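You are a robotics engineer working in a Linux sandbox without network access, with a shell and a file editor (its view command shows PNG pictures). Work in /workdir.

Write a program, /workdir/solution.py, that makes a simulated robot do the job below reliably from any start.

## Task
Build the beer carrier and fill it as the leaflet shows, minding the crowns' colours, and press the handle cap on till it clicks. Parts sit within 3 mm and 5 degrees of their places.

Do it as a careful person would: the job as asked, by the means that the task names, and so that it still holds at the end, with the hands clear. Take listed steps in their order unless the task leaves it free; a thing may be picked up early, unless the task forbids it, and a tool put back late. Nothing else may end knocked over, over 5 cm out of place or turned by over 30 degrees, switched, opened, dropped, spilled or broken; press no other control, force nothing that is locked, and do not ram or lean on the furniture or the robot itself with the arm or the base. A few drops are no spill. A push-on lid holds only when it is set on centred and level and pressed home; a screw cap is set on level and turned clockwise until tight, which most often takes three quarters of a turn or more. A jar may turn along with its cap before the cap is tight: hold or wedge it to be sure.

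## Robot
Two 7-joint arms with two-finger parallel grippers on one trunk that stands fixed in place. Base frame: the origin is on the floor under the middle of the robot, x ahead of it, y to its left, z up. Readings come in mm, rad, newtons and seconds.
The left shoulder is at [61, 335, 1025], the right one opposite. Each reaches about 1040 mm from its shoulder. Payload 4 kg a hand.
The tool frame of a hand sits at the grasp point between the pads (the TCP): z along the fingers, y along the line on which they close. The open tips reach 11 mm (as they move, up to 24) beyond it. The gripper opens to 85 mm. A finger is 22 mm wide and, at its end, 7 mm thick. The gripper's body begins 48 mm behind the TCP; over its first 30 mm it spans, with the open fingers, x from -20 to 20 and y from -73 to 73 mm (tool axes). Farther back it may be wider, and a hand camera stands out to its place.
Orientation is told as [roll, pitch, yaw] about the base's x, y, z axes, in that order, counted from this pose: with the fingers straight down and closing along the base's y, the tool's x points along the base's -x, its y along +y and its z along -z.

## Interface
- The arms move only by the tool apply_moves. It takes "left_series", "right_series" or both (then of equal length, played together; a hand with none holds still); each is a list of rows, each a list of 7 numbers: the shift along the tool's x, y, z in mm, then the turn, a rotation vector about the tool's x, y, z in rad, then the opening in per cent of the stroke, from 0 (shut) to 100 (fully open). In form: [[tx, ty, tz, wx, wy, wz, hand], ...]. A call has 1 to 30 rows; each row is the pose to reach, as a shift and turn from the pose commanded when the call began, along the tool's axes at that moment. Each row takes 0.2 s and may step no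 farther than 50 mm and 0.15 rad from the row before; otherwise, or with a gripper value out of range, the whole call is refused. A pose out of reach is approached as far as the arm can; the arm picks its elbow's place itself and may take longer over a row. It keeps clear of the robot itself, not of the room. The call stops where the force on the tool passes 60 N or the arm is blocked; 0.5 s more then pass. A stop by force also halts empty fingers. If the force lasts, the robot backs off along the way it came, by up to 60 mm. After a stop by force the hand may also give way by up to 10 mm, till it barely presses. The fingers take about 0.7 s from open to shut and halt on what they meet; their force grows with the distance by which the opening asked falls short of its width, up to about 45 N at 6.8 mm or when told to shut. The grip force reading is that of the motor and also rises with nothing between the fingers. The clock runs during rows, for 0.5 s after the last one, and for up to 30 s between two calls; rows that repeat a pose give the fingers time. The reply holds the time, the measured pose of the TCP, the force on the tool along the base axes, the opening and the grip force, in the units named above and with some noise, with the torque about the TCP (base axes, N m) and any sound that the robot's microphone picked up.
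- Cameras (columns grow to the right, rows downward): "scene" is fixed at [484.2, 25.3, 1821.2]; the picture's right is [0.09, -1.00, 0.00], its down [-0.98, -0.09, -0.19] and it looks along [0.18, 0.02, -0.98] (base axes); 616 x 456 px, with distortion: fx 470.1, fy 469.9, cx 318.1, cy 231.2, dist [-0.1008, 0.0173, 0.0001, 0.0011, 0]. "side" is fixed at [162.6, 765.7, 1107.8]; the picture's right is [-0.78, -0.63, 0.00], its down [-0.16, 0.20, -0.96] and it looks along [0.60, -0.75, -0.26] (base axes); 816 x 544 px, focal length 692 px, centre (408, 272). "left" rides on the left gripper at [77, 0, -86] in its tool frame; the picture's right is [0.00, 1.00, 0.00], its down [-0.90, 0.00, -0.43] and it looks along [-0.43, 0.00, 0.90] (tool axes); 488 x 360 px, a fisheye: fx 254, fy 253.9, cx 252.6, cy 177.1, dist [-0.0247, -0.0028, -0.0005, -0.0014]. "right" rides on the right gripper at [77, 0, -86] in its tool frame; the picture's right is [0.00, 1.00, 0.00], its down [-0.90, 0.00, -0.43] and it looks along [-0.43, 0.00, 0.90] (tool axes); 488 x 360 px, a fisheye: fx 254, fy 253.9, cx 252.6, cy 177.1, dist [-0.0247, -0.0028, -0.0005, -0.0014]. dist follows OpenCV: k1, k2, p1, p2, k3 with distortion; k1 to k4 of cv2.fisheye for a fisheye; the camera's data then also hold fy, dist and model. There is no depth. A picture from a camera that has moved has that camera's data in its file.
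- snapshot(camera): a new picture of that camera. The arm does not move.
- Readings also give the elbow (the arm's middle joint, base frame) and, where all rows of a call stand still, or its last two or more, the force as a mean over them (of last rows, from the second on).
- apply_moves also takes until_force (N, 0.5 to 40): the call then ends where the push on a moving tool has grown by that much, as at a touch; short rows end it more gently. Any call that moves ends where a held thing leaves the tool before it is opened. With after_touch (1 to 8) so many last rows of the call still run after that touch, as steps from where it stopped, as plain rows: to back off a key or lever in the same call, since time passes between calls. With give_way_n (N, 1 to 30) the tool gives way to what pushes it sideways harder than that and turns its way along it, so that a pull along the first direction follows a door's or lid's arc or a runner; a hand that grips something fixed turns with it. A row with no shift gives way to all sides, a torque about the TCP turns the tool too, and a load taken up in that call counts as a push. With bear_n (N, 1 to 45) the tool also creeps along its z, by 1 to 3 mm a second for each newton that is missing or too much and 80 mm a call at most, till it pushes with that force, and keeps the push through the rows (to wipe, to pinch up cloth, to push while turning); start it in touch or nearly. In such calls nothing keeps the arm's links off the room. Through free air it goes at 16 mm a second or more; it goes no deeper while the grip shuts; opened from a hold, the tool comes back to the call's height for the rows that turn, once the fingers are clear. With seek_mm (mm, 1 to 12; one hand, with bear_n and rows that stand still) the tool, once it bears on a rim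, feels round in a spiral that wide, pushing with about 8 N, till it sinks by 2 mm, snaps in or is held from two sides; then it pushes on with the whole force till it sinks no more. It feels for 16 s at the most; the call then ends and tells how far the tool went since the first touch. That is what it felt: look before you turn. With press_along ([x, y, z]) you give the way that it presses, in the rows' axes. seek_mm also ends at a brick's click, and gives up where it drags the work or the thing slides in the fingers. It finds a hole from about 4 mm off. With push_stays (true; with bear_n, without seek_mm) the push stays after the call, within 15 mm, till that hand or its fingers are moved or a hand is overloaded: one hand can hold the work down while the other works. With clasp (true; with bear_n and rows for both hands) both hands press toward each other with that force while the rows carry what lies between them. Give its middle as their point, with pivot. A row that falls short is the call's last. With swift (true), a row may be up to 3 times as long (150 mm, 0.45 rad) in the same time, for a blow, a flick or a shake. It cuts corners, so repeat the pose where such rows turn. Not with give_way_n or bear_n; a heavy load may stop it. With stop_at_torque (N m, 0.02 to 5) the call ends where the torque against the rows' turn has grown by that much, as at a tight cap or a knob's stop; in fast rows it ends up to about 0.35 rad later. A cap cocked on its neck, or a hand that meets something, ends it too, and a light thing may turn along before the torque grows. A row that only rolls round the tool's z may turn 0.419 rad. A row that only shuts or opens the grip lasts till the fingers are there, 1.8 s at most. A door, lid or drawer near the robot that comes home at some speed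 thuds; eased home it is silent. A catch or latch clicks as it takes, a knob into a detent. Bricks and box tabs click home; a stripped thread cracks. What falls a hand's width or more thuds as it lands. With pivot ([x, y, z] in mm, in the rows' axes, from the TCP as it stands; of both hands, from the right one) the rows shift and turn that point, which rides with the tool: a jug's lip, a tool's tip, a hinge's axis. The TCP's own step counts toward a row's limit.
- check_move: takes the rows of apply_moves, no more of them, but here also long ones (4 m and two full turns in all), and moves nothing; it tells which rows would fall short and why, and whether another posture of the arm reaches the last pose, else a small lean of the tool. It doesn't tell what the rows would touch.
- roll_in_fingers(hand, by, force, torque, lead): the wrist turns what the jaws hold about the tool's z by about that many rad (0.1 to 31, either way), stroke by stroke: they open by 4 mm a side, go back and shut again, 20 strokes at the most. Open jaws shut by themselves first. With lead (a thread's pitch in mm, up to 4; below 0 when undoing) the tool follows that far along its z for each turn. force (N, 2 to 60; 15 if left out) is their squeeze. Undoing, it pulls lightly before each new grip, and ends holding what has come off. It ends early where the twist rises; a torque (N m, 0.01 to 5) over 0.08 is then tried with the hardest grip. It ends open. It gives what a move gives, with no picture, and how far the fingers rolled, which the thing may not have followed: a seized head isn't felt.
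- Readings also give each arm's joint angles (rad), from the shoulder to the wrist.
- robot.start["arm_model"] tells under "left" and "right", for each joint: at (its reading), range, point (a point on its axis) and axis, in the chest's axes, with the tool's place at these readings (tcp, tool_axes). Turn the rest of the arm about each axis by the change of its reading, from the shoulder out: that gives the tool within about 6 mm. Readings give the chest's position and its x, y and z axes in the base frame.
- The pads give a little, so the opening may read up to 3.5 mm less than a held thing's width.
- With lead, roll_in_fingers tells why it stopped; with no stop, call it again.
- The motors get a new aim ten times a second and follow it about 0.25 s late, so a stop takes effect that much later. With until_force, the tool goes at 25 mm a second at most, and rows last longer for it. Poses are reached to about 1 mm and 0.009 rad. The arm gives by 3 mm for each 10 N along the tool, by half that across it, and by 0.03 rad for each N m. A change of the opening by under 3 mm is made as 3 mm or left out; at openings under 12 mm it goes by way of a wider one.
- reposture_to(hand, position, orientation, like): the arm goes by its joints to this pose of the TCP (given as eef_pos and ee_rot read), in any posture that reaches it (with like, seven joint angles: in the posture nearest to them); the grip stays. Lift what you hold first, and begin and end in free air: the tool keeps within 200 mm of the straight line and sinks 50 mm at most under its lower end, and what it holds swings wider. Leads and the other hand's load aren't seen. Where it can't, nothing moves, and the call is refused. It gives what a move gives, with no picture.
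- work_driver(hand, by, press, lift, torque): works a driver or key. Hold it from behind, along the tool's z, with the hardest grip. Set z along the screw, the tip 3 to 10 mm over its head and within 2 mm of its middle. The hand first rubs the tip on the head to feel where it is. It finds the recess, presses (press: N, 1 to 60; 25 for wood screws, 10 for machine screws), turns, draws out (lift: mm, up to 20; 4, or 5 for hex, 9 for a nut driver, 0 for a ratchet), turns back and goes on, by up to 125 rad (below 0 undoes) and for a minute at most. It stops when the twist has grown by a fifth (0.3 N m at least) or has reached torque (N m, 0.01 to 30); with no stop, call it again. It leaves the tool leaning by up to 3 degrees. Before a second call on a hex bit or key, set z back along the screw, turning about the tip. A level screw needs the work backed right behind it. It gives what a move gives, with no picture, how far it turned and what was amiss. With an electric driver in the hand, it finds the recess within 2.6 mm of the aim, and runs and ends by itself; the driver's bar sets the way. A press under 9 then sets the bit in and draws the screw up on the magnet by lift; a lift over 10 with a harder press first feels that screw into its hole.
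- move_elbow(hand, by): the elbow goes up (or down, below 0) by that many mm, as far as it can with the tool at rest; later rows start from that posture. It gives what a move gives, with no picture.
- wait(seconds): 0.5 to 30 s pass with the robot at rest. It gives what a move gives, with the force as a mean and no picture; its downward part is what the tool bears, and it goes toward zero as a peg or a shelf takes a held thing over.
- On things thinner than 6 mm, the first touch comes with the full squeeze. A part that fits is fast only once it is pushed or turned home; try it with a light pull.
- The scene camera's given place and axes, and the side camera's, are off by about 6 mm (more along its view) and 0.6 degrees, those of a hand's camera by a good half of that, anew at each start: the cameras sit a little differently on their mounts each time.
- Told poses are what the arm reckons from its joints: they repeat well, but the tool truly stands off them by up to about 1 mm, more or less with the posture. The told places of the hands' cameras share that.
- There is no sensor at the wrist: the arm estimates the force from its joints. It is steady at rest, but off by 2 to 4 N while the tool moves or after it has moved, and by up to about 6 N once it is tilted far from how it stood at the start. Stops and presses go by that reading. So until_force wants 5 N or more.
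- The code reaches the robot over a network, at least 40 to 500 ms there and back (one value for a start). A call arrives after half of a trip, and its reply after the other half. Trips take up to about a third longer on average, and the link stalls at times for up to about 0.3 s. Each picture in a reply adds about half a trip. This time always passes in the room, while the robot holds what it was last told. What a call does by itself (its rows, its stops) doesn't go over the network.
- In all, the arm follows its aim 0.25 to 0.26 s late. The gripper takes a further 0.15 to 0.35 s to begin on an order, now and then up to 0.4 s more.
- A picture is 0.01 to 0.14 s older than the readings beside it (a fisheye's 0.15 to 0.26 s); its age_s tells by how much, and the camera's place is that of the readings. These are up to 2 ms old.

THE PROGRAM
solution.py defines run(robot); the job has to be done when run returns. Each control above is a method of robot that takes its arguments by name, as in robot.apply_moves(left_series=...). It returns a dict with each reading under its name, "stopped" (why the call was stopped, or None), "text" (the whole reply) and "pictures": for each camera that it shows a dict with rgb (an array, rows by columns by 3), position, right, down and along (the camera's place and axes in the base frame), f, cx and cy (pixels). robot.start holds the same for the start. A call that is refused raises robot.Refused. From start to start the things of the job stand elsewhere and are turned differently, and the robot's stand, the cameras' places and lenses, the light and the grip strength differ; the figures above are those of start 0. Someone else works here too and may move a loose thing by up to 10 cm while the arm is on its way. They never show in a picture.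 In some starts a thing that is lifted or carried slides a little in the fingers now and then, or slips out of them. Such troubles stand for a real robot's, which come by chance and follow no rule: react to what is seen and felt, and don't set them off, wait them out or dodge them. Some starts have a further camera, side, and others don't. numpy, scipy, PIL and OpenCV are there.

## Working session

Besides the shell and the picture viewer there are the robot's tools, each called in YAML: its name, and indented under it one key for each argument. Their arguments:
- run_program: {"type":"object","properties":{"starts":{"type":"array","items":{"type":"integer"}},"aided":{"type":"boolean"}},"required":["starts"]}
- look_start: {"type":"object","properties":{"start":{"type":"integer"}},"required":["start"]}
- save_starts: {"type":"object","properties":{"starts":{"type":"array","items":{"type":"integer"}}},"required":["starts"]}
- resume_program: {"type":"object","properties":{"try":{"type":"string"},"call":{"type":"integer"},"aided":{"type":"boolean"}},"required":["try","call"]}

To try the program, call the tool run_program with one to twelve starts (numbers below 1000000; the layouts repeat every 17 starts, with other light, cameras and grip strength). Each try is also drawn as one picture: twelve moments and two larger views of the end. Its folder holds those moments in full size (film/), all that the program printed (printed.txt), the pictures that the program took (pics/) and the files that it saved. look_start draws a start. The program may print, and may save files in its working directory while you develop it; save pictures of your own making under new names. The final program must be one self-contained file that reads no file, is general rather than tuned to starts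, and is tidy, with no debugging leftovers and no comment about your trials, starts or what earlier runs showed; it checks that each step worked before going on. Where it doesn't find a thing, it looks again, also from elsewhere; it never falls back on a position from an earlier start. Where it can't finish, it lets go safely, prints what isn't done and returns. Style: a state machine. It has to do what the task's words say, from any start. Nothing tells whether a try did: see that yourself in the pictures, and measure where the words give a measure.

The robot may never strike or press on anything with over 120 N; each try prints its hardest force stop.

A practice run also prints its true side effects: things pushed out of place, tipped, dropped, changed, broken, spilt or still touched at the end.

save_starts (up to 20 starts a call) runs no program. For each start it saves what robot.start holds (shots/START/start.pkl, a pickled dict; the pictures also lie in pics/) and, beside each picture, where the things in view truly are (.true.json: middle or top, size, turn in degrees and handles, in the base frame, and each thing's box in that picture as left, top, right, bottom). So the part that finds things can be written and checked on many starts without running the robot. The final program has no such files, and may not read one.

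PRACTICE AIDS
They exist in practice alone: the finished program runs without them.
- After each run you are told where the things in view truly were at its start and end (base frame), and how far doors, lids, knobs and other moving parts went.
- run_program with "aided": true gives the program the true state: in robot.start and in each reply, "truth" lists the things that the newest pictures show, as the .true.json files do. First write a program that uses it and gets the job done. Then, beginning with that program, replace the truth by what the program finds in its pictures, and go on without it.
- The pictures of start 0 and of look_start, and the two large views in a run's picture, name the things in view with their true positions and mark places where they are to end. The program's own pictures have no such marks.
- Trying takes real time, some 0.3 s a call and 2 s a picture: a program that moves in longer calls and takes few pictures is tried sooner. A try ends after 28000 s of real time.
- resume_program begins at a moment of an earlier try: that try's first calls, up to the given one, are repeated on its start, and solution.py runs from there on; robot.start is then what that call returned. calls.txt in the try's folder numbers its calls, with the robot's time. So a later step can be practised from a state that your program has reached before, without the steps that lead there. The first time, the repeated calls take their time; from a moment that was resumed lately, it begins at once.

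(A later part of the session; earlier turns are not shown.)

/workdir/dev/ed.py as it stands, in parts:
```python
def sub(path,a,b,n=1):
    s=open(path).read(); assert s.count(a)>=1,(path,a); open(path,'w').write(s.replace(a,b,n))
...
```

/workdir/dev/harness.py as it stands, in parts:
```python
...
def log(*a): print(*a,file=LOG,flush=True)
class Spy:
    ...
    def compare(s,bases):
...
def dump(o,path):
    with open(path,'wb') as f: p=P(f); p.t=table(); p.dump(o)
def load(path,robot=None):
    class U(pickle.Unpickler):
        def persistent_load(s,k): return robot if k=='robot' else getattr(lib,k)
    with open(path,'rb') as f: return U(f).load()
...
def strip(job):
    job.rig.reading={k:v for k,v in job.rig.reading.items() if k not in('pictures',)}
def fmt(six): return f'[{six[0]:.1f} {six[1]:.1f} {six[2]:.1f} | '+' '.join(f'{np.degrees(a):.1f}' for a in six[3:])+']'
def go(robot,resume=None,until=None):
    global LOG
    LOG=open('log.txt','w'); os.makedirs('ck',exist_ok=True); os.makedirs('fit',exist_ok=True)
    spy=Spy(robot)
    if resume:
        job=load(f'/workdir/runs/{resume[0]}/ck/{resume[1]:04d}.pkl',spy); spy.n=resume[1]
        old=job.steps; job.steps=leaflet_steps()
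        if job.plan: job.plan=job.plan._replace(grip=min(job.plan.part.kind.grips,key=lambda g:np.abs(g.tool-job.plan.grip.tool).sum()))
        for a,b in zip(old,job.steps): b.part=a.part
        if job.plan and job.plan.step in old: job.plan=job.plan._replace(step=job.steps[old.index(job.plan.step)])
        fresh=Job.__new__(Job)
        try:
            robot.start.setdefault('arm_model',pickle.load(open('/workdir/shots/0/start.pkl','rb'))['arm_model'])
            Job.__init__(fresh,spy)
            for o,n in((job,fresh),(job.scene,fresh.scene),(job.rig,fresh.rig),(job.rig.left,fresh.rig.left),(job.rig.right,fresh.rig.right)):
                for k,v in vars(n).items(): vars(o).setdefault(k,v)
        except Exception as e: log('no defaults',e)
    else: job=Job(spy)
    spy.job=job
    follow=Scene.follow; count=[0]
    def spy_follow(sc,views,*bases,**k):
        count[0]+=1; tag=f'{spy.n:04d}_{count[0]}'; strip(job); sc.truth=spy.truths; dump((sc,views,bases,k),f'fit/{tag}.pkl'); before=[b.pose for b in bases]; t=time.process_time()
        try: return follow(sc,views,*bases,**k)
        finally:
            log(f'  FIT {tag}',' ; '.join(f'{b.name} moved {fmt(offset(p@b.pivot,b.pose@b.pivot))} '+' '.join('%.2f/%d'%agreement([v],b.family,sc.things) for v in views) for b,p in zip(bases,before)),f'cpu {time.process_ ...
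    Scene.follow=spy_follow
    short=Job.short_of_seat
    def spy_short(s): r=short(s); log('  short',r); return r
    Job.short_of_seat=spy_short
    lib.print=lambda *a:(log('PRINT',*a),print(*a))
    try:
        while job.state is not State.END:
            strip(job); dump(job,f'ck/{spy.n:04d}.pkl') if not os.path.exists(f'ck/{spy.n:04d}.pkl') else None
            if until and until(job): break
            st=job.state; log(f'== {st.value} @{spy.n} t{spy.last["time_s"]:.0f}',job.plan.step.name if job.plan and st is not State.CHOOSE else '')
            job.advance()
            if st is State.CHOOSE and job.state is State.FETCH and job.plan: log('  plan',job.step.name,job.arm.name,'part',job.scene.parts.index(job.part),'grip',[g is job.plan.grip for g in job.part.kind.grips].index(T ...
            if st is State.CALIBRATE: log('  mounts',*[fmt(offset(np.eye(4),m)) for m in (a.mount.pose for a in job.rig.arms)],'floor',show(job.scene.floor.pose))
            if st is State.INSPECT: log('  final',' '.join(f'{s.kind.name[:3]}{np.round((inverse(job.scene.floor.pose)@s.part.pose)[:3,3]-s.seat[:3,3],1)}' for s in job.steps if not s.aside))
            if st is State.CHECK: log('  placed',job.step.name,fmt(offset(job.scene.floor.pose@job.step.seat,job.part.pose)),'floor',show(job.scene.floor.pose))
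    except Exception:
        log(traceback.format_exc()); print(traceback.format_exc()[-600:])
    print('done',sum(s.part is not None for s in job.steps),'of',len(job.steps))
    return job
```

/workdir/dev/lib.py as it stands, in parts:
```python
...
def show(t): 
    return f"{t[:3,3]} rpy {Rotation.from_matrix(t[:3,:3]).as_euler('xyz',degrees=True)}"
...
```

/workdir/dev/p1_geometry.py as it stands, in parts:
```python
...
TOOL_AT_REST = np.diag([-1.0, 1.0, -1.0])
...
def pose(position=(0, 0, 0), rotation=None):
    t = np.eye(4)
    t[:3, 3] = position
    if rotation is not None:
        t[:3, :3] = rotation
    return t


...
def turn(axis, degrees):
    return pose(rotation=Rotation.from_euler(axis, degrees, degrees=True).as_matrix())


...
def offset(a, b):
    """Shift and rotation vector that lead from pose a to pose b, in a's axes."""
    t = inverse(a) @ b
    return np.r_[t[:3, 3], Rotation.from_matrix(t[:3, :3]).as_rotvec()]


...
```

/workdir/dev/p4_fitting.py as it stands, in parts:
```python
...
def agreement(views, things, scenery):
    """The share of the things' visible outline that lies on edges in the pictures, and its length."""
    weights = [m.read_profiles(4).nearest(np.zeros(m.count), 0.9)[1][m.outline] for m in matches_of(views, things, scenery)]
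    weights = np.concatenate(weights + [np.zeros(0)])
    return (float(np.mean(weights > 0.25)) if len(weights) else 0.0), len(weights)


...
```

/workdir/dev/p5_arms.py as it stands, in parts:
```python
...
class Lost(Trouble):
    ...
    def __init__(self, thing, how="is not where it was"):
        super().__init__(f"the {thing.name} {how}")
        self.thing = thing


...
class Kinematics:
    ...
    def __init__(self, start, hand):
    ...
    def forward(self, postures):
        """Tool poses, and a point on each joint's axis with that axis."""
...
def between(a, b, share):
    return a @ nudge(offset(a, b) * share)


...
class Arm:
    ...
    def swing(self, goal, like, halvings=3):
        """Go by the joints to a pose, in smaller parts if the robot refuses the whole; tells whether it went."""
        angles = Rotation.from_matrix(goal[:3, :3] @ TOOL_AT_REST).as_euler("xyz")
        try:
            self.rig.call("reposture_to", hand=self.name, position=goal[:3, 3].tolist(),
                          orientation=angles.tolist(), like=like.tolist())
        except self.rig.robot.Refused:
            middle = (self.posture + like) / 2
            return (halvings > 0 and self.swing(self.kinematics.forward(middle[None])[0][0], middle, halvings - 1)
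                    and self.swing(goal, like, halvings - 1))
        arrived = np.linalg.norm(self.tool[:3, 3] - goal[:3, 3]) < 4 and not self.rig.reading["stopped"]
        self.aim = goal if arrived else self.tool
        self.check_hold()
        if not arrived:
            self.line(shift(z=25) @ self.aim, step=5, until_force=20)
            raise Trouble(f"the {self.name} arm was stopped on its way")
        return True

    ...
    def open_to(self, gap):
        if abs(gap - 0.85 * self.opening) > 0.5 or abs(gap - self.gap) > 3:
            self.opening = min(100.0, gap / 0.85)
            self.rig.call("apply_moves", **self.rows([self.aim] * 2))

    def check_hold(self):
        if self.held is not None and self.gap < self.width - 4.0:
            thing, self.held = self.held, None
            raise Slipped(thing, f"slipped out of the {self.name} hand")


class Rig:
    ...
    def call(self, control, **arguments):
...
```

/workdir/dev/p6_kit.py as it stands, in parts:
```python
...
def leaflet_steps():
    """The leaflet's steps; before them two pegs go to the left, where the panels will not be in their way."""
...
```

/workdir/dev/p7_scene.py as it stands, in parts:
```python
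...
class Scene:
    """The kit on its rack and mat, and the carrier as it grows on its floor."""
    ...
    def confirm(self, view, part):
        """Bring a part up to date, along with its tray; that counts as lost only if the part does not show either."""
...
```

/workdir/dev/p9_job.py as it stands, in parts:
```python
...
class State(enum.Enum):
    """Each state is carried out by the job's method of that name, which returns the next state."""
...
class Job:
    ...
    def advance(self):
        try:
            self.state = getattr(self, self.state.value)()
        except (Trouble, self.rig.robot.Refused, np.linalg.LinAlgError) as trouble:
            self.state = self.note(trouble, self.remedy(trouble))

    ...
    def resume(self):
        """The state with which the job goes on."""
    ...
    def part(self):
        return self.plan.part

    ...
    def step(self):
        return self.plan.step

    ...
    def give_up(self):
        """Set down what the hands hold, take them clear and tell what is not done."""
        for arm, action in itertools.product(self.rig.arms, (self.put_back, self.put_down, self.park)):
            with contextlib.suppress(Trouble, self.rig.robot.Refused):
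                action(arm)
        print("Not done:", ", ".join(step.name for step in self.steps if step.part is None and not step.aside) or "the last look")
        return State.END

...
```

```bash
cd /workdir/dev; cat p6_kit.py p4_fitting.py
```

```text
# ----------------------------------------------------------------------------
# How the parts are handled, and the leaflet's steps
# ----------------------------------------------------------------------------

# Of each kind: its usual grips, grips for when it lies anyhow (pinches), how much wider the fingers open (slack),
# how far it is lifted off its tray, how it can be out of its seat (play), and from how far above that seat it can
# only go home (engaged).
Kind = collections.namedtuple("Kind", "name solid symmetries grips pinches slack lift play engaged")
Grip = collections.namedtuple("Grip", "cost tool width")

HALF_TURNS = [np.eye(4), turn("z", 180)]
SPINS = [turn("z", degrees) for degrees in range(0, 360, 20)]
ROLLS = [turn("x", degrees) for degrees in range(0, 360, 12)]
CLOSING = {"x": turn("z", 90), "y": np.eye(4), "z": turn("x", 90)}

IN_HOLDER = (1.5, 0.4, 0.3, 0.005, 0.002, 0.004)
STANDING = (3.0, 3.0, 0.3, 0.002, 0.002, 0.05)
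IN_HAND = (1.5, 0.25, 1.5, 0.005, 0.025, 0.005)
HELD_OUT = (3.0, 3.0, 3.0, 0.01, 0.025, 0.01)
FITTED = (0.35, 0.35, 0.25, 0.004, 0.002, 0.003)
TUMBLED = (8, 8, 8, 0.08, 0.08, 0.08)
OUT_OF_SIGHT = shift(z=-3000)


def tip_reach(tilt):
    """How far the fingertips' leading corner lies ahead of the TCP, measured level."""
    return 22 * math.sin(math.radians(tilt)) + 11 * math.cos(math.radians(tilt))


def top_grips(places, height, tilts, best, width):
    return [Grip(abs(tilt - best) / 30 + 0.2 * i, hand_pose((x, 0, height), 0, tilt), width)
            for i, x in enumerate(places) for tilt in tilts]


def peg_grips():
    """Beside a panel a peg is held by its narrow sides, leaning away; elsewhere its faces will do."""
    leaning = [Grip((tilt - 4) / 30, hand_pose((0, tip_reach(tilt) - 2.5, 46.5), 90, -tilt), 22) for tilt in (28, 34, 40)]
    return leaning + top_grips((0,), 49, (0, 15, 30, 45), 30, 12)


def pinch_grips(solid, *spots):
    """Grips from all round. A spot is a point, the axis of closing, the width and how far the tips may reach beyond."""
    grips = []
    for (point, axis, width, depths), side, lean in itertools.product(spots, (0, 90, 180, 270), range(-45, 46, 15)):
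        length, slant = 11 + linkage(width)[0], math.radians(lean)
        ahead, corner = length * math.sin(slant) - 0.15 * lean, length * math.cos(slant) + 11 * abs(math.sin(slant))
        for depth in depths:
            tool = shift(*point) @ CLOSING[axis] @ turn("y", side) @ shift(-ahead, 0, depth - corner) @ turn("y", lean)
            balls = placed(gripper_balls(round(width + 7)), [tool @ shift(z=-back) for back in (0, 25)])
            if (solid.distance(balls[:, :3]) > balls[:, 3]).all():
                grips += [Grip(1.5 + (1 + abs(lean) / 10) / depth, tool @ flip, width) for flip in HALF_TURNS]
    return grips


def board_kind(name, solid, grips):
    end = solid.half[0]
    pinches = pinch_grips(solid, ((end - 22, 0, 30), "z", 60, (1.6, 9)), ((10, 0, 30), "z", 60, (1.6, 9)),
                          ((end - 12, 0, 30), "y", 6, (10,)), ((end - 42, 0, 49), "y", 6, (9,)), ((end - 42, 0, 11), "y", 6, (9,)))
    return Kind(name, solid, HALF_TURNS, grips, pinches, 16, 75, (0.7, 0.5, 3, 0.01, 0.02, 0.004), 25)


FLOORS = Kind("floor", FLOOR, HALF_TURNS, [
    Grip(abs(tilt) / 40, hand_pose((x, 117 + 0.2 * abs(tilt), 31), azimuth, tilt), 30) for x in (TENON_X, -TENON_X)
    for azimuth, tilt in ((-90, 5), (-90, 20), (-90, 35), (90, -10), (90, -30))], [], 20, 0, LOOSE, 0)
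PANELS = Kind("end panel", PANEL, HALF_TURNS, top_grips((0,), 232, (12, 20, 28, 36), 20, 9),
              pinch_grips(PANEL, ((0, 0, 190), "x", 69, (3.1, 9)), ((0, 0, 228), "y", 9, (16,)), ((72, 0, 50), "y", 9, (14,))),
              13, 45, (0.5, 3, 0.5, 0.02, 0.003, 0.015), 0)
RAILS = board_kind("side rail", RAIL, top_grips((0, -12), 54, (5, 15, 25), 15, 6))
CROSS_DIVIDERS = board_kind("cross divider", CROSS_DIVIDER, top_grips((-30, -36), 56, (15, 25, 35), 25, 6))
LONG_DIVIDERS = board_kind("long divider", LONG_DIVIDER, top_grips((0, -9), 54, (0, 10, 18), 10, 6))
PEGS = Kind("peg", PEG, HALF_TURNS, peg_grips(),
            pinch_grips(PEG, ((0, 0, 37), "x", 22, (4.6,)), ((0, 0, 37), "y", 12, (7,)), ((0, 0, 23.5), "z", 47, (4.6,))),
            11, 60, (0.6, 0.6, 3, 0.015, 0.015, 0.015), 13)
BOTTLES = Kind("bottle", BOTTLE, SPINS, top_grips((0,), 167, (0, 12, 24, 36), 12, 28),
               pinch_grips(BOTTLE, ((0, 0, 80), "x", 55, (13,))), 22, 35, (2, 2, 2, 0.005, 0.005, 0.001), 30)
HANDLES = Kind("handle", HANDLE, ROLLS,
               [Grip(abs(tilt - 10) / 30, hand_pose((-3 - tip_reach(tilt), 0, 9), 0, tilt), 30) for tilt in (0, 10, 20, 30)],
               pinch_grips(HANDLE, ((85, 0, 0), "y", 18, (8,))), 14, 45, (3, 0.5, 0.5, 0.001, 0.003, 0.003), 0)
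CAPS = Kind("cap", CAP, SPINS, top_grips((0,), 27, (0, 12), 0, 30), pinch_grips(CAP, ((0, 0, 12), "x", 30, (9,))),
            16, 45, (0.7, 0.7, 3, 0.015, 0.015, 0.001), 0)
FLAT_KINDS = (PANELS, RAILS, CROSS_DIVIDERS, LONG_DIVIDERS)


class Part(Thing):
    """A thing that the hands move; it is astray once it has been dropped or knocked over."""

    def __init__(self, kind, anchor=None, seat=np.eye(4), play=LOOSE, astray=False):
        super().__init__(kind.name, kind.solid)
        self.kind, self.colour, self.astray, self.last_seen = kind, None, astray, None
        self.pose = self.rest_on(anchor, seat, play).expected

    @property
    def grips(self):
        return self.kind.grips + (self.kind.pinches if self.astray else [])

    def lift(self, grip):
        """A part astray is lifted so high that it is free even if it swings down."""
        return 60 + 1.7 * np.linalg.norm(grip.tool[:3, 3] - self.solid.centre) if self.astray else self.kind.lift

    def ways(self, grip, handed=False):
        """The hand's ways to the part and up with it, one for each symmetry; the fingers grow longer as they shut."""
        growth = linkage(grip.width)[0] - linkage(grip.width + self.kind.slack)[0]
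        grasps, lift = [self.pose @ symmetry @ grip.tool for symmetry in self.kind.symmetries], 0 if handed else self.lift(grip)
        return [(0, [grasp @ shift(z=-50), grasp @ shift(z=growth), shift(z=lift) @ grasp]) for grasp in grasps]

    def relabel(self, symmetry):
        """Describe the same body by axes that are turned by one of its symmetries."""
        self.pose, self.seat, self.pivot = self.pose @ symmetry, self.seat @ symmetry, inverse(symmetry) @ self.pivot

    def set_down(self, place, play=STANDING):
        """Expect the part by itself at a place, with a play that holds along the base frame's axes."""
        self.rest_on(None, place, play, pose(self.solid.centre, place[:3, :3].T)).put(place)

    def write_off(self):
        """Count the part as missing."""
        self.last_seen, self.astray = self.pose, True
        self.set_down(OUT_OF_SIGHT)

    def slips(self):
        """Poses into which the held part may have slid down, or swung round the pads under its weight."""
        pads = self.anchor.pose @ shift(z=8)
        lever = self.centre - pads[:3, 3]
        hang = math.degrees(math.atan2(np.cross(UP, lever) @ pads[:3, 1], -lever[2]))
        swings = np.sign(hang) * np.arange(0, abs(hang) + 0.1, 7) if np.linalg.norm(lever) > 25 else [0]
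        return [shift(z=-drop) @ pads @ turn("y", swing) @ inverse(pads) @ self.pose
                for drop in (0, 7, 14, 21, 28) for swing in swings]


class Step:
    """One part's way into its seat, as poses in the floor's frame.

    At some of them (looks) its hold is measured, with the other hand at a vantage: a point, a distance, an azimuth
    and a tilt. A step without a vantage only sets the part aside, for a later step that may have it as its source."""

    def __init__(self, name, kind, hands, seat, *leads, vantage=None, looks=(1,), colour=None, source=None):
        self.name, self.kind, self.hands, self.colour, self.source = name, kind, hands, colour, source
        self.way, self.symmetries = [lead @ seat for lead in leads] + [seat], kind.symmetries
        self.vantage, self.looks, self.aside = vantage, looks if vantage else (), not vantage
        self.part = None

    @property
    def seat(self):
        return self.way[-1]

    def ways(self, floor, hold):
        """The hand's ways to the seat and back out, one for each symmetry of the part."""
        ways = [[floor.pose @ place @ symmetry @ inverse(hold) for place in self.way] for symmetry in self.symmetries]
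        return [(0, poses + [poses[-1] @ shift(z=-45)]) for poses in ways]

    def shortfall(self, place):
        """How far the foot of a part at this place has yet to go along the last stretch of the way."""
        foot = self.kind.solid.box * (1, 0, 0) * (self.kind is not PANELS)
        return ((apply(place, foot) - apply(self.seat, foot)) @ unit((self.way[-2] - self.seat)[:3, 3])).max()


class Offer(Step):
    """The part is held out for the other hand to take."""

    def __init__(self, step, place):
        super().__init__(f"{step.name}, held out", step.kind, BOTH, place)
        self.symmetries = step.symmetries[:1]


LEFT, RIGHT, BOTH = ("left",), ("right",), ("left", "right")


def leaflet_steps():
    """The leaflet's steps; before them two pegs go to the left, where the panels will not be in their way."""
    ends, sides = (("right", -1), ("left", 1)), (("far", 1), ("near", -1))
    crowns = {"far": ("yellow", "black", "red"), "near": ("red", "black", "yellow")}
    into_slots, from_the_front = (shift(z=95), shift(z=68)), ((0, 0, 100), 240, 15, 75)
    ready = {(side, "left"): Step(f"peg for the {side} left hole", PEGS, BOTH, spot, shift(z=35))
             for side, spot in (("far", shift(148, 120)), ("near", upright((165, 15, 0), 15)))}
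    steps = list(ready.values())
    steps += [Step(f"{end} end panel", PANELS, LEFT, shift(0, y * PANEL_Y), *(shift(0, 42 * y, z) for z in (42, 14, 1)),
                   vantage=((0, y * PANEL_Y, 100), 290, 35, 70), looks=(0, 1)) for end, y in ends]
    steps += [Step(f"{side} {end} peg", PEGS, (end,), shift(x * TENON_X, y * PEG_Y, 5),
                   shift(0, 12 * y, 52), shift(0, 4 * y, 27), shift(z=23),
                   vantage=((x * TENON_X, y * PEG_Y, 30), 190, -28, 75), source=ready.get((side, end)))
              for end, y in ends for side, x in sides]
    steps += [Step(f"{side} side rail", RAILS, LEFT, upright((x * RAIL_X, 0, BOARD_Z), 90), *into_slots, vantage=from_the_front)
              for side, x in sides]
    steps += [Step(f"{end} cross divider", CROSS_DIVIDERS, LEFT, shift(0, y * CROSS_Y, BOARD_Z), *into_slots,
                   vantage=((0, y * CROSS_Y, 110), 240, 42, 70)) for end, y in ends]
    steps += [Step("long divider", LONG_DIVIDERS, LEFT, upright((0, 0, BOARD_Z), 90),
                   *(shift(x, 0, z) @ turn("z", yaw) for x, z, yaw in ((-75, 98, 20), (-75, 72, 20), (0, 70, 20), (0, 68, 0))),
                   vantage=from_the_front, looks=(1, 2))]
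    steps += [Step(f"{colour} bottle of the {side} row", BOTTLES, RIGHT, shift(x * RAIL_X / 2, y, FLOOR_TOP),
                   shift(x=-110 - x * RAIL_X / 2, y=-0.15 * y, z=98), shift(z=86),
                   vantage=((x * RAIL_X / 2, y / 2, 140), 290, 30, 80), looks=(0, 1), colour=colour)
              for side, x in sides for colour, y in zip(crowns[side], (65.9, 0, -65.9))]
    steps += [Step("handle", HANDLES, LEFT, upright((0, PANEL_Y + 4.6, HANDLE_Z), -90), shift(y=243),
                   vantage=((0, 90, HANDLE_Z), 190, 20, 70), looks=(0,))]
    steps += [Step("handle cap", CAPS, RIGHT, shift(0, -PANEL_Y - 7.3, HANDLE_Z) @ turn("x", 90), shift(y=-30),
                   vantage=from_the_front, looks=(0,))]
    return steps
# ----------------------------------------------------------------------------
# Fitting solids to the edges in pictures
# ----------------------------------------------------------------------------

PROFILE_STEP = 0.5
MOUNT_PLAY = (3.0, 3.0, 6.0, 0.006, 0.006, 0.006)
ARM_PLAY = (1.0, 1.0, 1.0, 0.0015, 0.0015, 0.0015)
LEAD_PLAY = (0.4, 0.4, 0.4, 0.0015, 0.0015, 0.0015)
SECOND_PLAY = (2.0, 2.0, 2.0, 0.003, 0.003, 0.003)
FINE, COARSE = (2.0, 1.2, 0.8), (3.0, 2.0, 1.2, 0.8)


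def visible_edges(view, thing, scenery):
    """The thing's edge samples that the view shows, and which of them are on its outline."""
    rows, eye = thing.solid.edges, view.pose[:3, 3]
    sight = unit(apply(inverse(thing.pose), eye) - rows[:, :3])
    faces = np.c_[(sight * rows[:, 6:9]).sum(1), (sight * rows[:, 9:12]).sum(1)] > 0
    outline = faces[:, 0] != faces[:, 1]
    seen = outline | (faces[:, 0] & (rows[:, 12] > 0))
    rows, outline, sight = rows[seen], outline[seen], sight[seen]
    seen = view.shows(view.project(apply(thing.pose, rows[:, :3])))
    lifted = apply(thing.pose, rows[:, :3] + 0.15 * (rows[:, 6:9] + rows[:, 9:12]) + 0.3 * sight)
    for other in [thing] + [t for t in scenery if t is not thing]:
        if seen.any():
            seen[seen] = ~other.blocks(lifted[seen], eye)
    return rows[seen], outline[seen]


class EdgeMatch:
    """The visible edge samples of one thing in one view, with the picture's contrast across them."""

    def __init__(self, view, thing, scenery):
        self.view, self.thing = view, thing
        rows, outline = visible_edges(view, thing, view.hands + scenery)
        pixels = view.project(apply(thing.pose, rows[:, :3]))
        along = view.project(apply(thing.pose, rows[:, :3] + 0.5 * rows[:, 3:6])) - pixels
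        keep = np.linalg.norm(along, axis=1) > 0.06
        along = unit(along)
        normal = np.c_[-along[:, 1], along[:, 0]]
        keep &= ~self.crowded(pixels, along, normal, outline)
        self.local, self.pixels, self.along, self.normal = rows[keep, :3], pixels[keep], along[keep], normal[keep]
        self.outline, self.count = outline[keep], int(keep.sum())

    @staticmethod
    def crowded(pixels, along, normal, outline):
        """Samples so close beside a parallel edge that the two blur into one."""
        across = np.abs(normal @ pixels.T - (normal * pixels).sum(1)[:, None])
        beside = (np.abs(along @ pixels.T - (along * pixels).sum(1)[:, None]) < 4) & (np.abs(along @ along.T) > 0.95)
        differs = outline[None] != outline[:, None]
        return (beside & (across < 2.5) & (across > 0.6) & (differs | (across > 1.2))).any(1)

    def read_profiles(self, reach):
        """Edges are placed in linear light, where blur does not shift them, and rated as they look."""
        self.steps = np.arange(-reach, reach + 0.01, PROFILE_STEP)
        wide = np.arange(-reach - 1, reach + 1.01, PROFILE_STEP)
        line = self.pixels[:, None] + wide[:, None] * self.normal[:, None]
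        light = np.maximum(sum(self.view.light(line + s * self.along[:, None]) for s in (-1.2, 0, 1.2)) / 3, 0)
        colour = 255 * light ** (1 / GAMMA)
        size, look = (np.linalg.norm(c[:, 4:] - c[:, :-4] + c[:, 3:-1] - c[:, 1:-3], axis=-1) / 3
                      for c in (light, colour))
        look = look * np.sqrt(130 / (colour[:, 2:-2].mean(-1) + 30))
        nearby = cv2.dilate(look.astype(np.float32), np.ones((1, 11), np.uint8))[:, 1:-1]
        before, here, after, look = size[:, :-2], size[:, 1:-1], size[:, 2:], look[:, 1:-1]
        peak = (here >= before) & (here > after) & (look > 3.0) & (look > 0.4 * nearby)
        bend = np.minimum(before - 2 * here + after, -1e-9)
        self.places = self.steps[1:-1] + PROFILE_STEP * np.clip((before - after) / (2 * bend), -0.5, 0.5)
        self.strength = peak * look ** 2 / (look ** 2 + 9.0 ** 2)
        return self

    def slopes(self):
        """Normal offsets at the present poses, and their change with the thing's and the camera's pose."""
        to_camera = inverse(self.view.pose) @ self.thing.pose
        local = apply(to_camera, self.local)
        pixels = self.view.pixels(local)
        moved = self.view.pixels(local[:, None] + 0.05 * np.eye(3))
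        by_camera = ((moved - pixels[:, None]) * self.normal[:, None]).sum(-1) / 0.05
        by_thing = by_camera @ to_camera[:3, :3]
        return (((pixels - self.pixels) * self.normal).sum(1),
                np.c_[by_thing, np.cross(self.local, by_thing)],
                -np.c_[by_camera, np.cross(local, by_camera)])

    def nearest(self, offsets, width):
        """For each sample the miss to the likeliest edge near the offset, and that edge's weight."""
        miss = self.places - offsets[:, None]
        weight = self.strength * np.exp(-0.5 * (miss / width) ** 2)
        best = weight.argmax(1)[:, None]
        return np.take_along_axis(miss, best, 1)[:, 0], np.take_along_axis(weight, best, 1)[:, 0]

    def evidence(self, width):
        """How much each place on the profiles looks like an edge, above that profile's average."""
        span = int(3 * width / PROFILE_STEP)
        padded = np.pad(self.strength, ((0, 0), (span + 1, span + 1))).astype(np.float32)
        spread = np.max([math.exp(-0.5 * ((i - span) * PROFILE_STEP / width) ** 2) * padded[:, i:i + len(self.steps)]
                         for i in range(2 * span + 1)], 0)
        return spread - spread.mean(1, keepdims=True)


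def matches_of(views, things, scenery):
    found = [EdgeMatch(view, thing, scenery) for view in views for thing in things]
    return [match for match in found if match.count >= 4]


def search(views, thing, scenery, spans, keep, width=1.3):
    """The likeliest poses of the thing with its riders on a grid; spans are half ranges at its pivot."""
    spans, frame = np.asarray(spans, float), thing.pose @ thing.pivot
    matches = matches_of(views, thing.family, scenery)
    if not matches:
        return []
    speeds = [m.slopes()[1] @ carried_over(inverse(frame) @ m.thing.pose) * spans for m in matches]
    sizes = np.abs(np.vstack(speeds))
    reach = float(np.clip(np.ceil(np.percentile(sizes.sum(1), 90)) + 3, 5, 60))
    counts = np.ceil(np.percentile(sizes, 90, axis=0) / (1.2 * width))
    while np.prod(2 * counts + 1) > 12000:
        counts, width = np.ceil(counts * 0.8 - 0.2), width / 0.8
    axes = [np.linspace(-1, 1, 2 * int(n) + 1) if n else np.zeros(1) for n in counts]
    grid = np.stack(np.meshgrid(*axes, indexing="ij"), -1).reshape(-1, 6).astype(np.float32)
    score, stride = np.zeros(len(grid), np.float32), math.ceil(len(sizes) / 900)
    for match, speed in zip(matches, speeds):
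        table = np.pad(match.read_profiles(reach).evidence(width)[::stride], ((0, 0), (1, 1)))
        index = grid @ (speed[::stride].T / PROFILE_STEP).astype(np.float32) + (reach / PROFILE_STEP + 1.5)
        score += table[np.arange(len(table)), np.clip(index.astype(np.int32), 0, table.shape[1] - 1)].sum(1)
    score -= 0.03 * score.max() * (grid ** 2).sum(1)
    peaks = []
    while len(peaks) < keep and np.isfinite(score).any():
        peaks.append(grid[score.argmax()] * spans)
        score[(np.abs(grid * spans - peaks[-1]) < np.repeat((2.0, 0.025), 3)).all(1)] = -np.inf
    return [frame @ nudge(peak) @ inverse(thing.pivot) for peak in peaks]


def directions(along):
    """Which of the eight directions of a view's ridges the vectors have."""
    return np.round(np.arctan2(along[:, 1], along[:, 0]) * 8 / np.pi).astype(int) % 8


def unexplained(view, things):
    """The view without the ridges that the things account for."""
    known = np.zeros(view.ridges.shape, np.uint8)
    for match in matches_of([view], things, things):
        columns, rows = np.round(match.pixels).astype(int).T
        known[directions(match.along), rows, columns] = 1
    known = np.array([cv2.dilate(known[i - 1] | known[i] | known[i - 7], np.ones((5, 5))) for i in range(8)])
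    rest = copy.copy(view)
    rest.ridges = np.where(known, np.minimum(view.ridges, 0), view.ridges)
    return rest


def outline_scores(view, things, shifts, turns=np.eye(3)[None]):
    """How well the things' outlines lie on ridges of the view, for each shift and turn about the first thing's centre."""
    points, ahead = [np.zeros((0, 3))], [np.zeros((0, 3))]
    for thing in things:
        rows, outline = visible_edges(view, thing, things)
        points.append(apply(thing.pose, rows[outline, :3]))
        ahead.append(apply(thing.pose, rows[outline, :3] + rows[outline, 3:6]))
    points, ahead, centre = np.vstack(points), np.vstack(ahead), things[0].centre
    stride = max(1, math.ceil(len(points) / 130))
    points, ahead = points[::stride], ahead[::stride]
    bins = directions(view.project(ahead) - view.project(points))
    pixels = view.project((points - centre) @ turns.transpose(0, 2, 1) + (centre + shifts[:, None]))
    inside = view.shows(pixels)
    columns, rows = np.moveaxis(np.round(pixels).astype(int) * inside[..., None], -1, 0)
    return stride * (view.ridges[bins, rows, columns] * inside).sum(1)


def distinct(solid, peaks, keep):
    """Of the poses in peaks (pairs of score and pose), the best ones that give the solid's box different places."""
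    places = np.array([place for _, place in sorted(peaks, key=lambda peak: -peak[0])])
    axes = places[:, :3, :3]
    boxes = np.c_[axes @ solid.centre + places[:, :3, 3], (axes * solid.half @ axes.transpose(0, 2, 1)).reshape(-1, 9)]
    chosen = []
    while len(places) and len(chosen) < keep:
        chosen.append(places[0])
        others = np.abs(boxes - boxes[0]).max(1) > min(11, solid.half.max() / 3)
        places, boxes = places[others], boxes[others]
    return chosen


def sweep(view, thing, stances, corners, step, keep):
    """The likeliest poses of a thing and its riders: each stance is tried all over a level rectangle."""
    peaks = []
    low, high = np.array(corners, float)
    tiles = np.maximum(np.round((high - low) / 130), 1)
    size = (high - low) / tiles
    shifts = np.stack(np.meshgrid(*[np.arange(-s / 2, s / 2, step) for s in size], [0.0]), -1).reshape(-1, 3)
    for tile, stance in itertools.product(itertools.product(*[range(int(n)) for n in tiles]), stances):
        thing.move_to(shift(*(low + (np.array(tile) + 0.5) * size)) @ stance)
        score = outline_scores(view, thing.family, shifts)
        for _ in range(2):
            best = score.argmax()
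            peaks.append((score[best], shift(*shifts[best]) @ thing.pose))
            score[np.linalg.norm(shifts - shifts[best], axis=1) < 15] = -np.inf
    return distinct(thing.solid, peaks, keep)


def polish(views, thing, place, count=1500):
    """Score and pose where the outline suits all views best, near a pose that only the first view gave."""
    chance, yaw = np.random.default_rng(0), 4 / thing.solid.half.max()
    for scale in (1.0, 0.6, 0.35, 0.2):
        thing.move_to(place)
        centre, spread = thing.centre, scale * (np.arange(count) > 0)[:, None]
        depths = chance.normal(0, 15, (count, 1)) * unit(centre - views[0].pose[:3, 3])
        shifts = spread * (chance.normal(0, 3, (count, 3)) + depths)
        turns = Rotation.from_rotvec(spread * chance.normal(0, (0.16, 0.16, yaw), (count, 3))).as_matrix()
        scores = sum(outline_scores(view, [thing], shifts, turns) for view in views)
        best = scores.argmax()
        place = pose(centre + shifts[best], turns[best]) @ shift(*-centre) @ place
    return scores[best], place


class Mount:
    """How a camera sits on its hand, as a change to its told pose."""

    def __init__(self, view, tool):
        self.roots = {side: inverse(view.told) @ tool @ shift(11.0, 47.0 * side, -26.9) for side in (1, -1)}
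        self.sightings = {side: [] for side in self.roots}
        self.read_fingers(view)

    def read_fingers(self, view):
        """Start afresh from the light strips on the open fingers, which give linear equations for the change."""
        slopes, misses = [np.diag(1 / np.array(MOUNT_PLAY))], [np.zeros(6)]
        for side, root in self.roots.items():
            self.sightings[side].append(self.strip_root(view, root, side))
            sight = unit(np.median(self.sightings[side], 0))
            across = (np.eye(3) - np.outer(sight, sight)) / 0.1
            slopes.append(across @ np.c_[np.eye(3), np.cross(np.eye(3), root[:3, 3]).T])
            misses.append(across @ root[:3, 3])
        self.slopes, self.misses = np.vstack(slopes), np.hstack(misses)
        self.pose = nudge(np.linalg.lstsq(self.slopes, self.misses, rcond=None)[0])

    @staticmethod
    def strip_root(view, frame, side):
        """Where a strip seems to begin, in the camera's axes; it should do so at the frame and run along its z."""
        y, z = np.meshgrid(np.arange(-210, 210) / 10, np.arange(-260, 420) / 10)
        points = apply(frame, np.stack([0 * y, side * y, z], -1))
        light = np.maximum(view.light(view.pixels(points)).mean(-1), 0) + 0.002

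        def patch(width, length, aside, ahead):
            return np.roll(cv2.blur(light, (width, length)), (-ahead, -aside), (0, 1))

        def rise(profile):
            return np.gradient(cv2.GaussianBlur(profile[None], (0, 0), 3)[0])

        borders = np.maximum(patch(8, 150, 34, 90), patch(8, 150, -34, 90))
        contrast = np.minimum(patch(30, 150, 0, 90) / borders, patch(14, 20, 10, 20) / patch(14, 20, 10, -20))
        row, column = np.unravel_index((contrast * (np.abs(y) < 17) * (np.abs(z) < 22)).argmax(), y.shape)
        across = rise(light[row + 20:row + 170].mean(0))
        column += (across[column - 36:column].argmax() + across[column:column + 36].argmin() - 36) // 2
        along = rise(light[:, column + 4:column + 18].mean(1))
        return points[row - 25 + along[row - 25:row + 25].argmax(), column]


def refine(views, things, scenery, plays, widths, mounts=()):
    """Least-squares fit to the edges, sought within ever smaller widths (pixels).

    Fitted are the things, each within its play, the views that have a play, and the given mounts."""
    slots = {key: 6 * i + np.arange(6) for i, key in enumerate([*things, *plays, *mounts])}
    slack = {view: offset(view.mounted, view.pose) for view in plays}

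    def observe(slopes, miss, weight):
        slopes = {key: slope for key, slope in slopes.items() if key in slots}
        index = np.concatenate([slots[key] for key in slopes])
        matrix = np.hstack(list(slopes.values()))
        normal[np.ix_(index, index)] += (matrix.T * weight) @ matrix
        right[index] += (matrix.T * weight) @ miss

    for width in widths:
        matches = [match.read_profiles(math.ceil(2 * width + 2)) for match in matches_of(views, things, scenery)]
        for _ in range(3):
            normal, right = np.zeros((6 * len(slots),) * 2), np.zeros(6 * len(slots))
            for thing in things:
                observe({thing: carried_over(thing.pivot), thing.anchor: -carried_over(thing.seat @ thing.pivot)},
                        offset(thing.pose @ thing.pivot, thing.expected @ thing.pivot), 1 / np.maximum(thing.play, 1e-4) ** 2)
            for view, play in plays.items():
                observe({view: np.eye(6)}, -slack[view], 1 / np.square(play))
            for mount in mounts:
                observe({mount: mount.slopes}, mount.misses - mount.slopes @ offset(np.eye(4), mount.pose), 1.0)
            for match in matches:
                offsets, by_thing, by_camera = match.slopes()
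                observe({match.thing: by_thing, match.view: by_camera, match.view.mount: by_camera}, *match.nearest(offsets, width))
            step = np.linalg.solve(normal, right)
            for thing in things:
                thing.pose = thing.pose @ nudge(step[slots[thing]])
            for mount in mounts:
                mount.pose = mount.pose @ nudge(step[slots[mount]])
            for view in plays:
                slack[view] += step[slots[view]]
                view.pose = view.mounted @ nudge(slack[view])


def agreement(views, things, scenery):
    """The share of the things' visible outline that lies on edges in the pictures, and its length."""
    weights = [m.read_profiles(4).nearest(np.zeros(m.count), 0.9)[1][m.outline] for m in matches_of(views, things, scenery)]
    weights = np.concatenate(weights + [np.zeros(0)])
    return (float(np.mean(weights > 0.25)) if len(weights) else 0.0), len(weights)


def support(views, things, scenery):
    """How many of the things' edge samples lie on edges in the pictures, less a share of those that don't."""
    return sum(m.read_profiles(4).nearest(np.zeros(m.count), 0.7)[1].sum() - 0.4 * m.count
               for m in matches_of(views, things, scenery))
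```

```bash
cd /workdir/dev; cat p1_geometry.py | sed -n 1,150p; ls ../runs | tail -8; cat lg.sh
```

```text
# ----------------------------------------------------------------------------
# Poses (4 x 4 matrices, mm) and cameras
# ----------------------------------------------------------------------------

TOOL_AT_REST = np.diag([-1.0, 1.0, -1.0])
GAMMA = 2.2
UP = np.array([0.0, 0.0, 1.0])
EYE, EYE_SLANT = (77.0, 0.0, -86.0), 25.5


def pose(position=(0, 0, 0), rotation=None):
    t = np.eye(4)
    t[:3, 3] = position
    if rotation is not None:
        t[:3, :3] = rotation
    return t


def shift(x=0.0, y=0.0, z=0.0):
    return pose((x, y, z))


def turn(axis, degrees):
    return pose(rotation=Rotation.from_euler(axis, degrees, degrees=True).as_matrix())


def inverse(t):
    return pose(-t[:3, :3].T @ t[:3, 3], t[:3, :3].T)


def apply(t, points):
    return np.asarray(points, float) @ t[:3, :3].T + t[:3, 3]


def nudge(six):
    """The pose for a shift and a rotation vector."""
    return pose(six[:3], Rotation.from_rotvec(six[3:]).as_matrix())


def offset(a, b):
    """Shift and rotation vector that lead from pose a to pose b, in a's axes."""
    t = inverse(a) @ b
    return np.r_[t[:3, 3], Rotation.from_matrix(t[:3, :3]).as_rotvec()]


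def carried_over(t):
    """The matrix that turns a small nudge of a pose into that of the pose followed by t."""
    back = t[:3, :3].T
    return np.block([[back, back @ np.cross(np.eye(3), t[:3, 3]).T], [np.zeros((3, 3)), back]])


def heading(t):
    """Direction of the pose's x axis seen from above, in degrees."""
    return math.degrees(math.atan2(t[1, 0], t[0, 0]))


def upright(position, degrees):
    return shift(*position) @ turn("z", degrees)


def wrap(degrees, period=360.0):
    return (degrees + period / 2) % period - period / 2


def unit(v):
    return v / np.maximum(np.linalg.norm(v, axis=-1, keepdims=True), 1e-9)


def hand_pose(position, azimuth, tilt):
    """Fingers down, then tilted towards the azimuth; the camera rides on the upper side."""
    return upright(position, azimuth) @ turn("y", -tilt) @ turn("x", 180)


def looking(target, distance, azimuth, tilt, above=12.0):
    """The hand's pose from which its camera has the target so many degrees above the picture's middle."""
    hand = hand_pose((0, 0, 0), azimuth, tilt)
    sight = (hand @ turn("y", above - EYE_SLANT))[:3, 2]
    return shift(*(np.asarray(target) - distance * sight - apply(hand, EYE))) @ hand


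class View:
    """A picture and the camera that took it."""

    def __init__(self, picture, mount=None):
        axes = np.array([picture["right"], picture["down"], picture["along"]], float).T
        self.told = pose(picture["position"], Rotation.from_matrix(axes).as_matrix())
        self.mount = mount
        self.pose = self.mounted
        self.focal = np.array([picture["f"], picture.get("fy", picture["f"])], float)
        self.centre = np.array([picture["cx"], picture["cy"]], float)
        self.fisheye = picture.get("model") == "fisheye"
        self.dist = np.r_[np.asarray(picture.get("dist", []), float), np.zeros(5)][:5]
        self.image = np.asarray(picture["rgb"], np.float32)
        self.linear = (self.image / 255) ** GAMMA
        self.hands = []

    @property
    def mounted(self):
        return self.told if self.mount is None else self.told @ self.mount.pose

    def pixels(self, local):
        """Pixels of points given in the camera's own axes."""
        k = self.dist
        if self.fisheye:
            r = np.hypot(local[..., 0], local[..., 1]) + 1e-9
            a = np.minimum(np.arctan2(r, local[..., 2]), 1.45)
            a2 = a * a
            bent = a * (1 + a2 * (k[0] + a2 * (k[1] + a2 * (k[2] + a2 * k[3]))))
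            flat = local[..., :2] * (bent / r)[..., None]
        else:
            depth = np.maximum(local[..., 2], 1.0)
            x, y = np.clip(local[..., 0] / depth, -1.5, 1.5), np.clip(local[..., 1] / depth, -1.5, 1.5)
            r2 = x * x + y * y
            gain = 1 + r2 * (k[0] + r2 * (k[1] + r2 * k[4]))
            flat = np.stack([x * gain + 2 * k[2] * x * y + k[3] * (r2 + 2 * x * x),
                             y * gain + 2 * k[3] * x * y + k[2] * (r2 + 2 * y * y)], -1)
        return flat * self.focal + self.centre

    def project(self, points):
        return self.pixels(apply(inverse(self.pose), points))

    def ridges(self):
        """For each of eight directions, how much each pixel looks like lying near an edge that runs so."""
        soft = cv2.GaussianBlur(self.image, (0, 0), 1.0)
        gain = np.sqrt(130 / (soft.mean(-1) + 30)) / 8
        across, down = cv2.Sobel(soft, cv2.CV_32F, 1, 0), cv2.Sobel(soft, cv2.CV_32F, 0, 1)
        sizes = [gain * np.linalg.norm(down * math.cos(a) - across * math.sin(a), axis=-1)
                 for a in np.arange(8) * math.pi / 8]
        maps = []
        for i, size in enumerate(sizes):
            clean = np.maximum(size - sizes[i - 4], 0)
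            near = cv2.GaussianBlur(cv2.dilate(clean ** 2 / (clean ** 2 + 7.0 ** 2), np.ones((3, 3))), (0, 0), 1.5)
            maps.append(near - 0.6 * cv2.GaussianBlur(near, (0, 0), 10))
        return np.array(maps)

    def shows(self, pixels, margin=3.0):
        height, width = self.image.shape[:2]
        inside = ((pixels >= margin) & (pixels <= np.array([width, height]) - 1 - margin)).all(-1)
        if self.fisheye:
            inside &= np.linalg.norm((pixels - self.centre) / self.focal, axis=-1) < 1.02
        return inside

    def light(self, pixels):
        """The picture in linear light, sampled at a two-dimensional array of pixels."""
        grid = pixels.astype(np.float32)
        return cv2.remap(self.linear, grid[..., 0], grid[..., 1], cv2.INTER_CUBIC, borderMode=cv2.BORDER_REPLICATE)

    def colours(self, pixels):
        return 255 * np.maximum(self.light(pixels), 0) ** (1 / GAMMA)
011_start21
011_start24
011_start26
011_start28
012_start21
012_start24
012_start26
012_start28
#!/bin/bash
# lg.sh run : troubles and last state of each start
for d in /workdir/runs/$1*; do echo "--- $(basename $d): $(grep -c '^  placed' $d/log.txt) placed; $(grep '^==' $d/log.txt | tail -1)"; grep -E "PRINT|TRUTH|Traceback|Error|REFUSED|^     \|" $d/log.txt | cut -c1-${2:-200} | awk '!s[$0]++' | head -${3:-14}; done
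```

```bash
cd /workdir/dev; python - <<'E'
from ed import *
sub('p1_geometry.py','''def upright(position, degrees):''','''def roll_pitch_yaw(rotation):
    yaw = math.atan2(rotation[1, 0], rotation[0, 0])
    rest = turn("z", -math.degrees(yaw))[:3, :3] @ rotation
    return [math.atan2(-rest[1, 2], rest[1, 1]), math.atan2(-rest[2, 0], rest[0, 0]), yaw]


def upright(position, degrees):''')
sub('p5_arms.py','''        angles = Rotation.from_matrix(goal[:3, :3] @ TOOL_AT_REST).as_euler("xyz")
''','')
sub('p5_arms.py','orientation=angles.tolist(), like','orientation=roll_pitch_yaw(goal[:3, :3] @ TOOL_AT_REST), like')
between('harness.py','    if resume:\n','    else: job=Job(spy)','''    log('cwd',os.getcwd())
    if resume:
        job=load(f'/workdir/runs/{resume[0]}/ck/{resume[1]:04d}.pkl',spy); spy.n=resume[1]
        old=job.steps; job.steps=leaflet_steps()
        for a,b in zip(old,job.steps): b.part=a.part
        if job.plan and job.plan.step in old: job.plan=job.plan._replace(step=job.steps[old.index(job.plan.step)])
        fresh=Job.__new__(Job)
        try:
            robot.start.setdefault('arm_model',pickle.load(open('/workdir/shots/0/start.pkl','rb'))['arm_model'])
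            Job.__init__(fresh,spy)
            for o,n in((job,fresh),(job.scene,fresh.scene),(job.rig,fresh.rig),(job.rig.left,fresh.rig.left),(job.rig.right,fresh.rig.right)):
                for k,v in vars(n).items(): vars(o).setdefault(k,v)
        except Exception as e: log('no defaults',e)
''')
E
cat ed.py; sed -n 60,90p harness.py
```

```text
def sub(path,a,b,n=1):
    s=open(path).read(); assert s.count(a)>=1,(path,a); open(path,'w').write(s.replace(a,b,n))
def between(path,a,b,new):
    s=open(path).read(); i=s.index(a); j=s.index(b,i) if b else len(s); open(path,'w').write(s[:i]+new+s[j:])
Solid.__getstate__=lambda s:{k:v for k,v in s.__dict__.items() if k not in('edges','skin')}
def strip(job):
    job.rig.reading={k:v for k,v in job.rig.reading.items() if k not in('pictures',)}
def fmt(six): return f'[{six[0]:.1f} {six[1]:.1f} {six[2]:.1f} | '+' '.join(f'{np.degrees(a):.1f}' for a in six[3:])+']'
def go(robot,resume=None,until=None):
    global LOG
    LOG=open('log.txt','w'); os.makedirs('ck',exist_ok=True); os.makedirs('fit',exist_ok=True)
    spy=Spy(robot)
    log('cwd',os.getcwd())
    if resume:
        job=load(f'/workdir/runs/{resume[0]}/ck/{resume[1]:04d}.pkl',spy); spy.n=resume[1]
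        old=job.steps; job.steps=leaflet_steps()
        for a,b in zip(old,job.steps): b.part=a.part
        if job.plan and job.plan.step in old: job.plan=job.plan._replace(step=job.steps[old.index(job.plan.step)])
        fresh=Job.__new__(Job)
        try:
            robot.start.setdefault('arm_model',pickle.load(open('/workdir/shots/0/start.pkl','rb'))['arm_model'])
            Job.__init__(fresh,spy)
            for o,n in((job,fresh),(job.scene,fresh.scene),(job.rig,fresh.rig),(job.rig.left,fresh.rig.left),(job.rig.right,fresh.rig.right)):
                for k,v in vars(n).items(): vars(o).setdefault(k,v)
        except Exception as e: log('no defaults',e)
    else: job=Job(spy)
    spy.job=job
    follow=Scene.follow; count=[0]
    def spy_follow(sc,views,*bases,**k):
        count[0]+=1; tag=f'{spy.n:04d}_{count[0]}'; strip(job); sc.truth=spy.truths; dump((sc,views,bases,k),f'fit/{tag}.pkl'); before=[b.pose for b in bases]; t=time.process_time()
        try: return follow(sc,views,*bases,**k)
        finally:
            log(f'  FIT {tag}',' ; '.join(f'{b.name} moved {fmt(offset(p@b.pivot,b.pose@b.pivot))} '+' '.join('%.2f/%d'%agreement([v],b.family,sc.things) for v in views) for b,p in zip(bases,before)),f'cpu {time.process_time()-t:.1f}'); spy.compare(bases)
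    Scene.follow=spy_follow
    short=Job.short_of_seat
```

```bash
cd /workdir/dev; python - <<'E'
from ed import *
sub('harness.py','def go(robot,resume=None,until=None):','def go(robot,resume=None,until=None,drops=()):')
sub('harness.py','''    short=Job.short_of_seat
''','''    confirm=Scene.confirm
    def spy_confirm(sc,view,part):
        count[0]+=1; tag=f'{spy.n:04d}_{count[0]}'; bases=[part.anchor,part] if part.anchor in sc.bases else [part]
        strip(job); sc.truth=spy.truths; dump((sc,[view],bases,{}),f'fit/{tag}.pkl'); before=[b.pose for b in bases]; t=time.process_time()
        try: return confirm(sc,view,part)
        finally:
            log(f'  FIT {tag}',' ; '.join(f'{b.name} moved {fmt(offset(p@b.pivot,b.pose@b.pivot))} '+'%.2f/%d'%agreement([view],b.family,sc.things) for b,p in zip(bases,before)),f'cpu {time.process_time()-t:.1f}'); spy.compare(bases)
    Scene.confirm=spy_confirm
    retrieve=Scene.retrieve
    def spy_retrieve(sc,views,part,corners):
        count[0]+=1; tag=f'{spy.n:04d}_{count[0]}'; strip(job); sc.truth=spy.truths; dump((sc,views,part,corners),f'fit/R{tag}.pkl'); t=time.process_time()
        r=retrieve(sc,views,part,corners)
        log(f'  RETRIEVE R{tag}',part.name,r,show(part.pose),'centre',part.centre,'%.2f/%d'%agreement(views,[part],sc.things),f'cpu {time.process_time()-t:.1f}'); spy.compare([part]); return r
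    Scene.retrieve=spy_retrieve
    swing=Arm.swing; drops=list(drops); seen={}
    def spy_swing(arm,goal,like,halvings=3):
        if job.state is State.CARRY and arm.held is not None and drops and drops[0][0] in job.step.name:
            _,share=drops.pop(0); mid=arm.posture+share*(like-arm.posture)
            if share: swing(arm,arm.kinematics.forward(mid[None])[0][0],mid)
            log('  INJECTED DROP',arm.held.name,arm.held.centre); arm.open_to(arm.width+14); arm.rig.call('wait',seconds=1); arm.open_to(0); arm.check_hold()
        return swing(arm,goal,like,halvings)
    Arm.swing=spy_swing
    short=Job.short_of_seat
''')
sub('harness.py',''''grip',[g is job.plan.grip for g in job.part.kind.grips].index(True),''',''''grip',[i for i,g in enumerate(job.part.grips) if g is job.plan.grip],f'margin {job.plan.margin}',''')
sub('harness.py','''            job.advance()
''','''            t0=time.process_time(); job.advance(); n_states+=1
            if time.process_time()-t0>25: log(f'  cpu {time.process_time()-t0:.0f}')
            if n_states>MOST_STATES: job.give_up(); break
''')
sub('harness.py','''    try:
        while job.state''','''    n_states=0
    try:
        while job.state''')
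E
cat > build.py <<'E'
"""Concatenate the parts into one file."""
import glob,sys
parts=[open(f).read().strip('\n') for f in sorted(glob.glob('/workdir/dev/p[0-9]_*.py'))]
open(sys.argv[1] if len(sys.argv)>1 else '/workdir/solution.py','w').write('\n\n\n'.join(parts)+'\n')
E
python - <<'E'
from lib import *
for i in range(1000):
    R=Rotation.random().as_matrix() if i>10 else Rotation.from_euler('xyz',[i*.3,np.pi/2*(-1)**i,i*.7]).as_matrix()
    assert np.allclose(Rotation.from_euler('xyz',roll_pitch_yaw(R)).as_matrix(),R,atol=1e-7)
print('ok')
E
cat > ../solution.py <<'E'
import sys; sys.path.insert(0,'/workdir/dev')
import harness
def run(robot): harness.go(robot)
E
```

```text
ok
```

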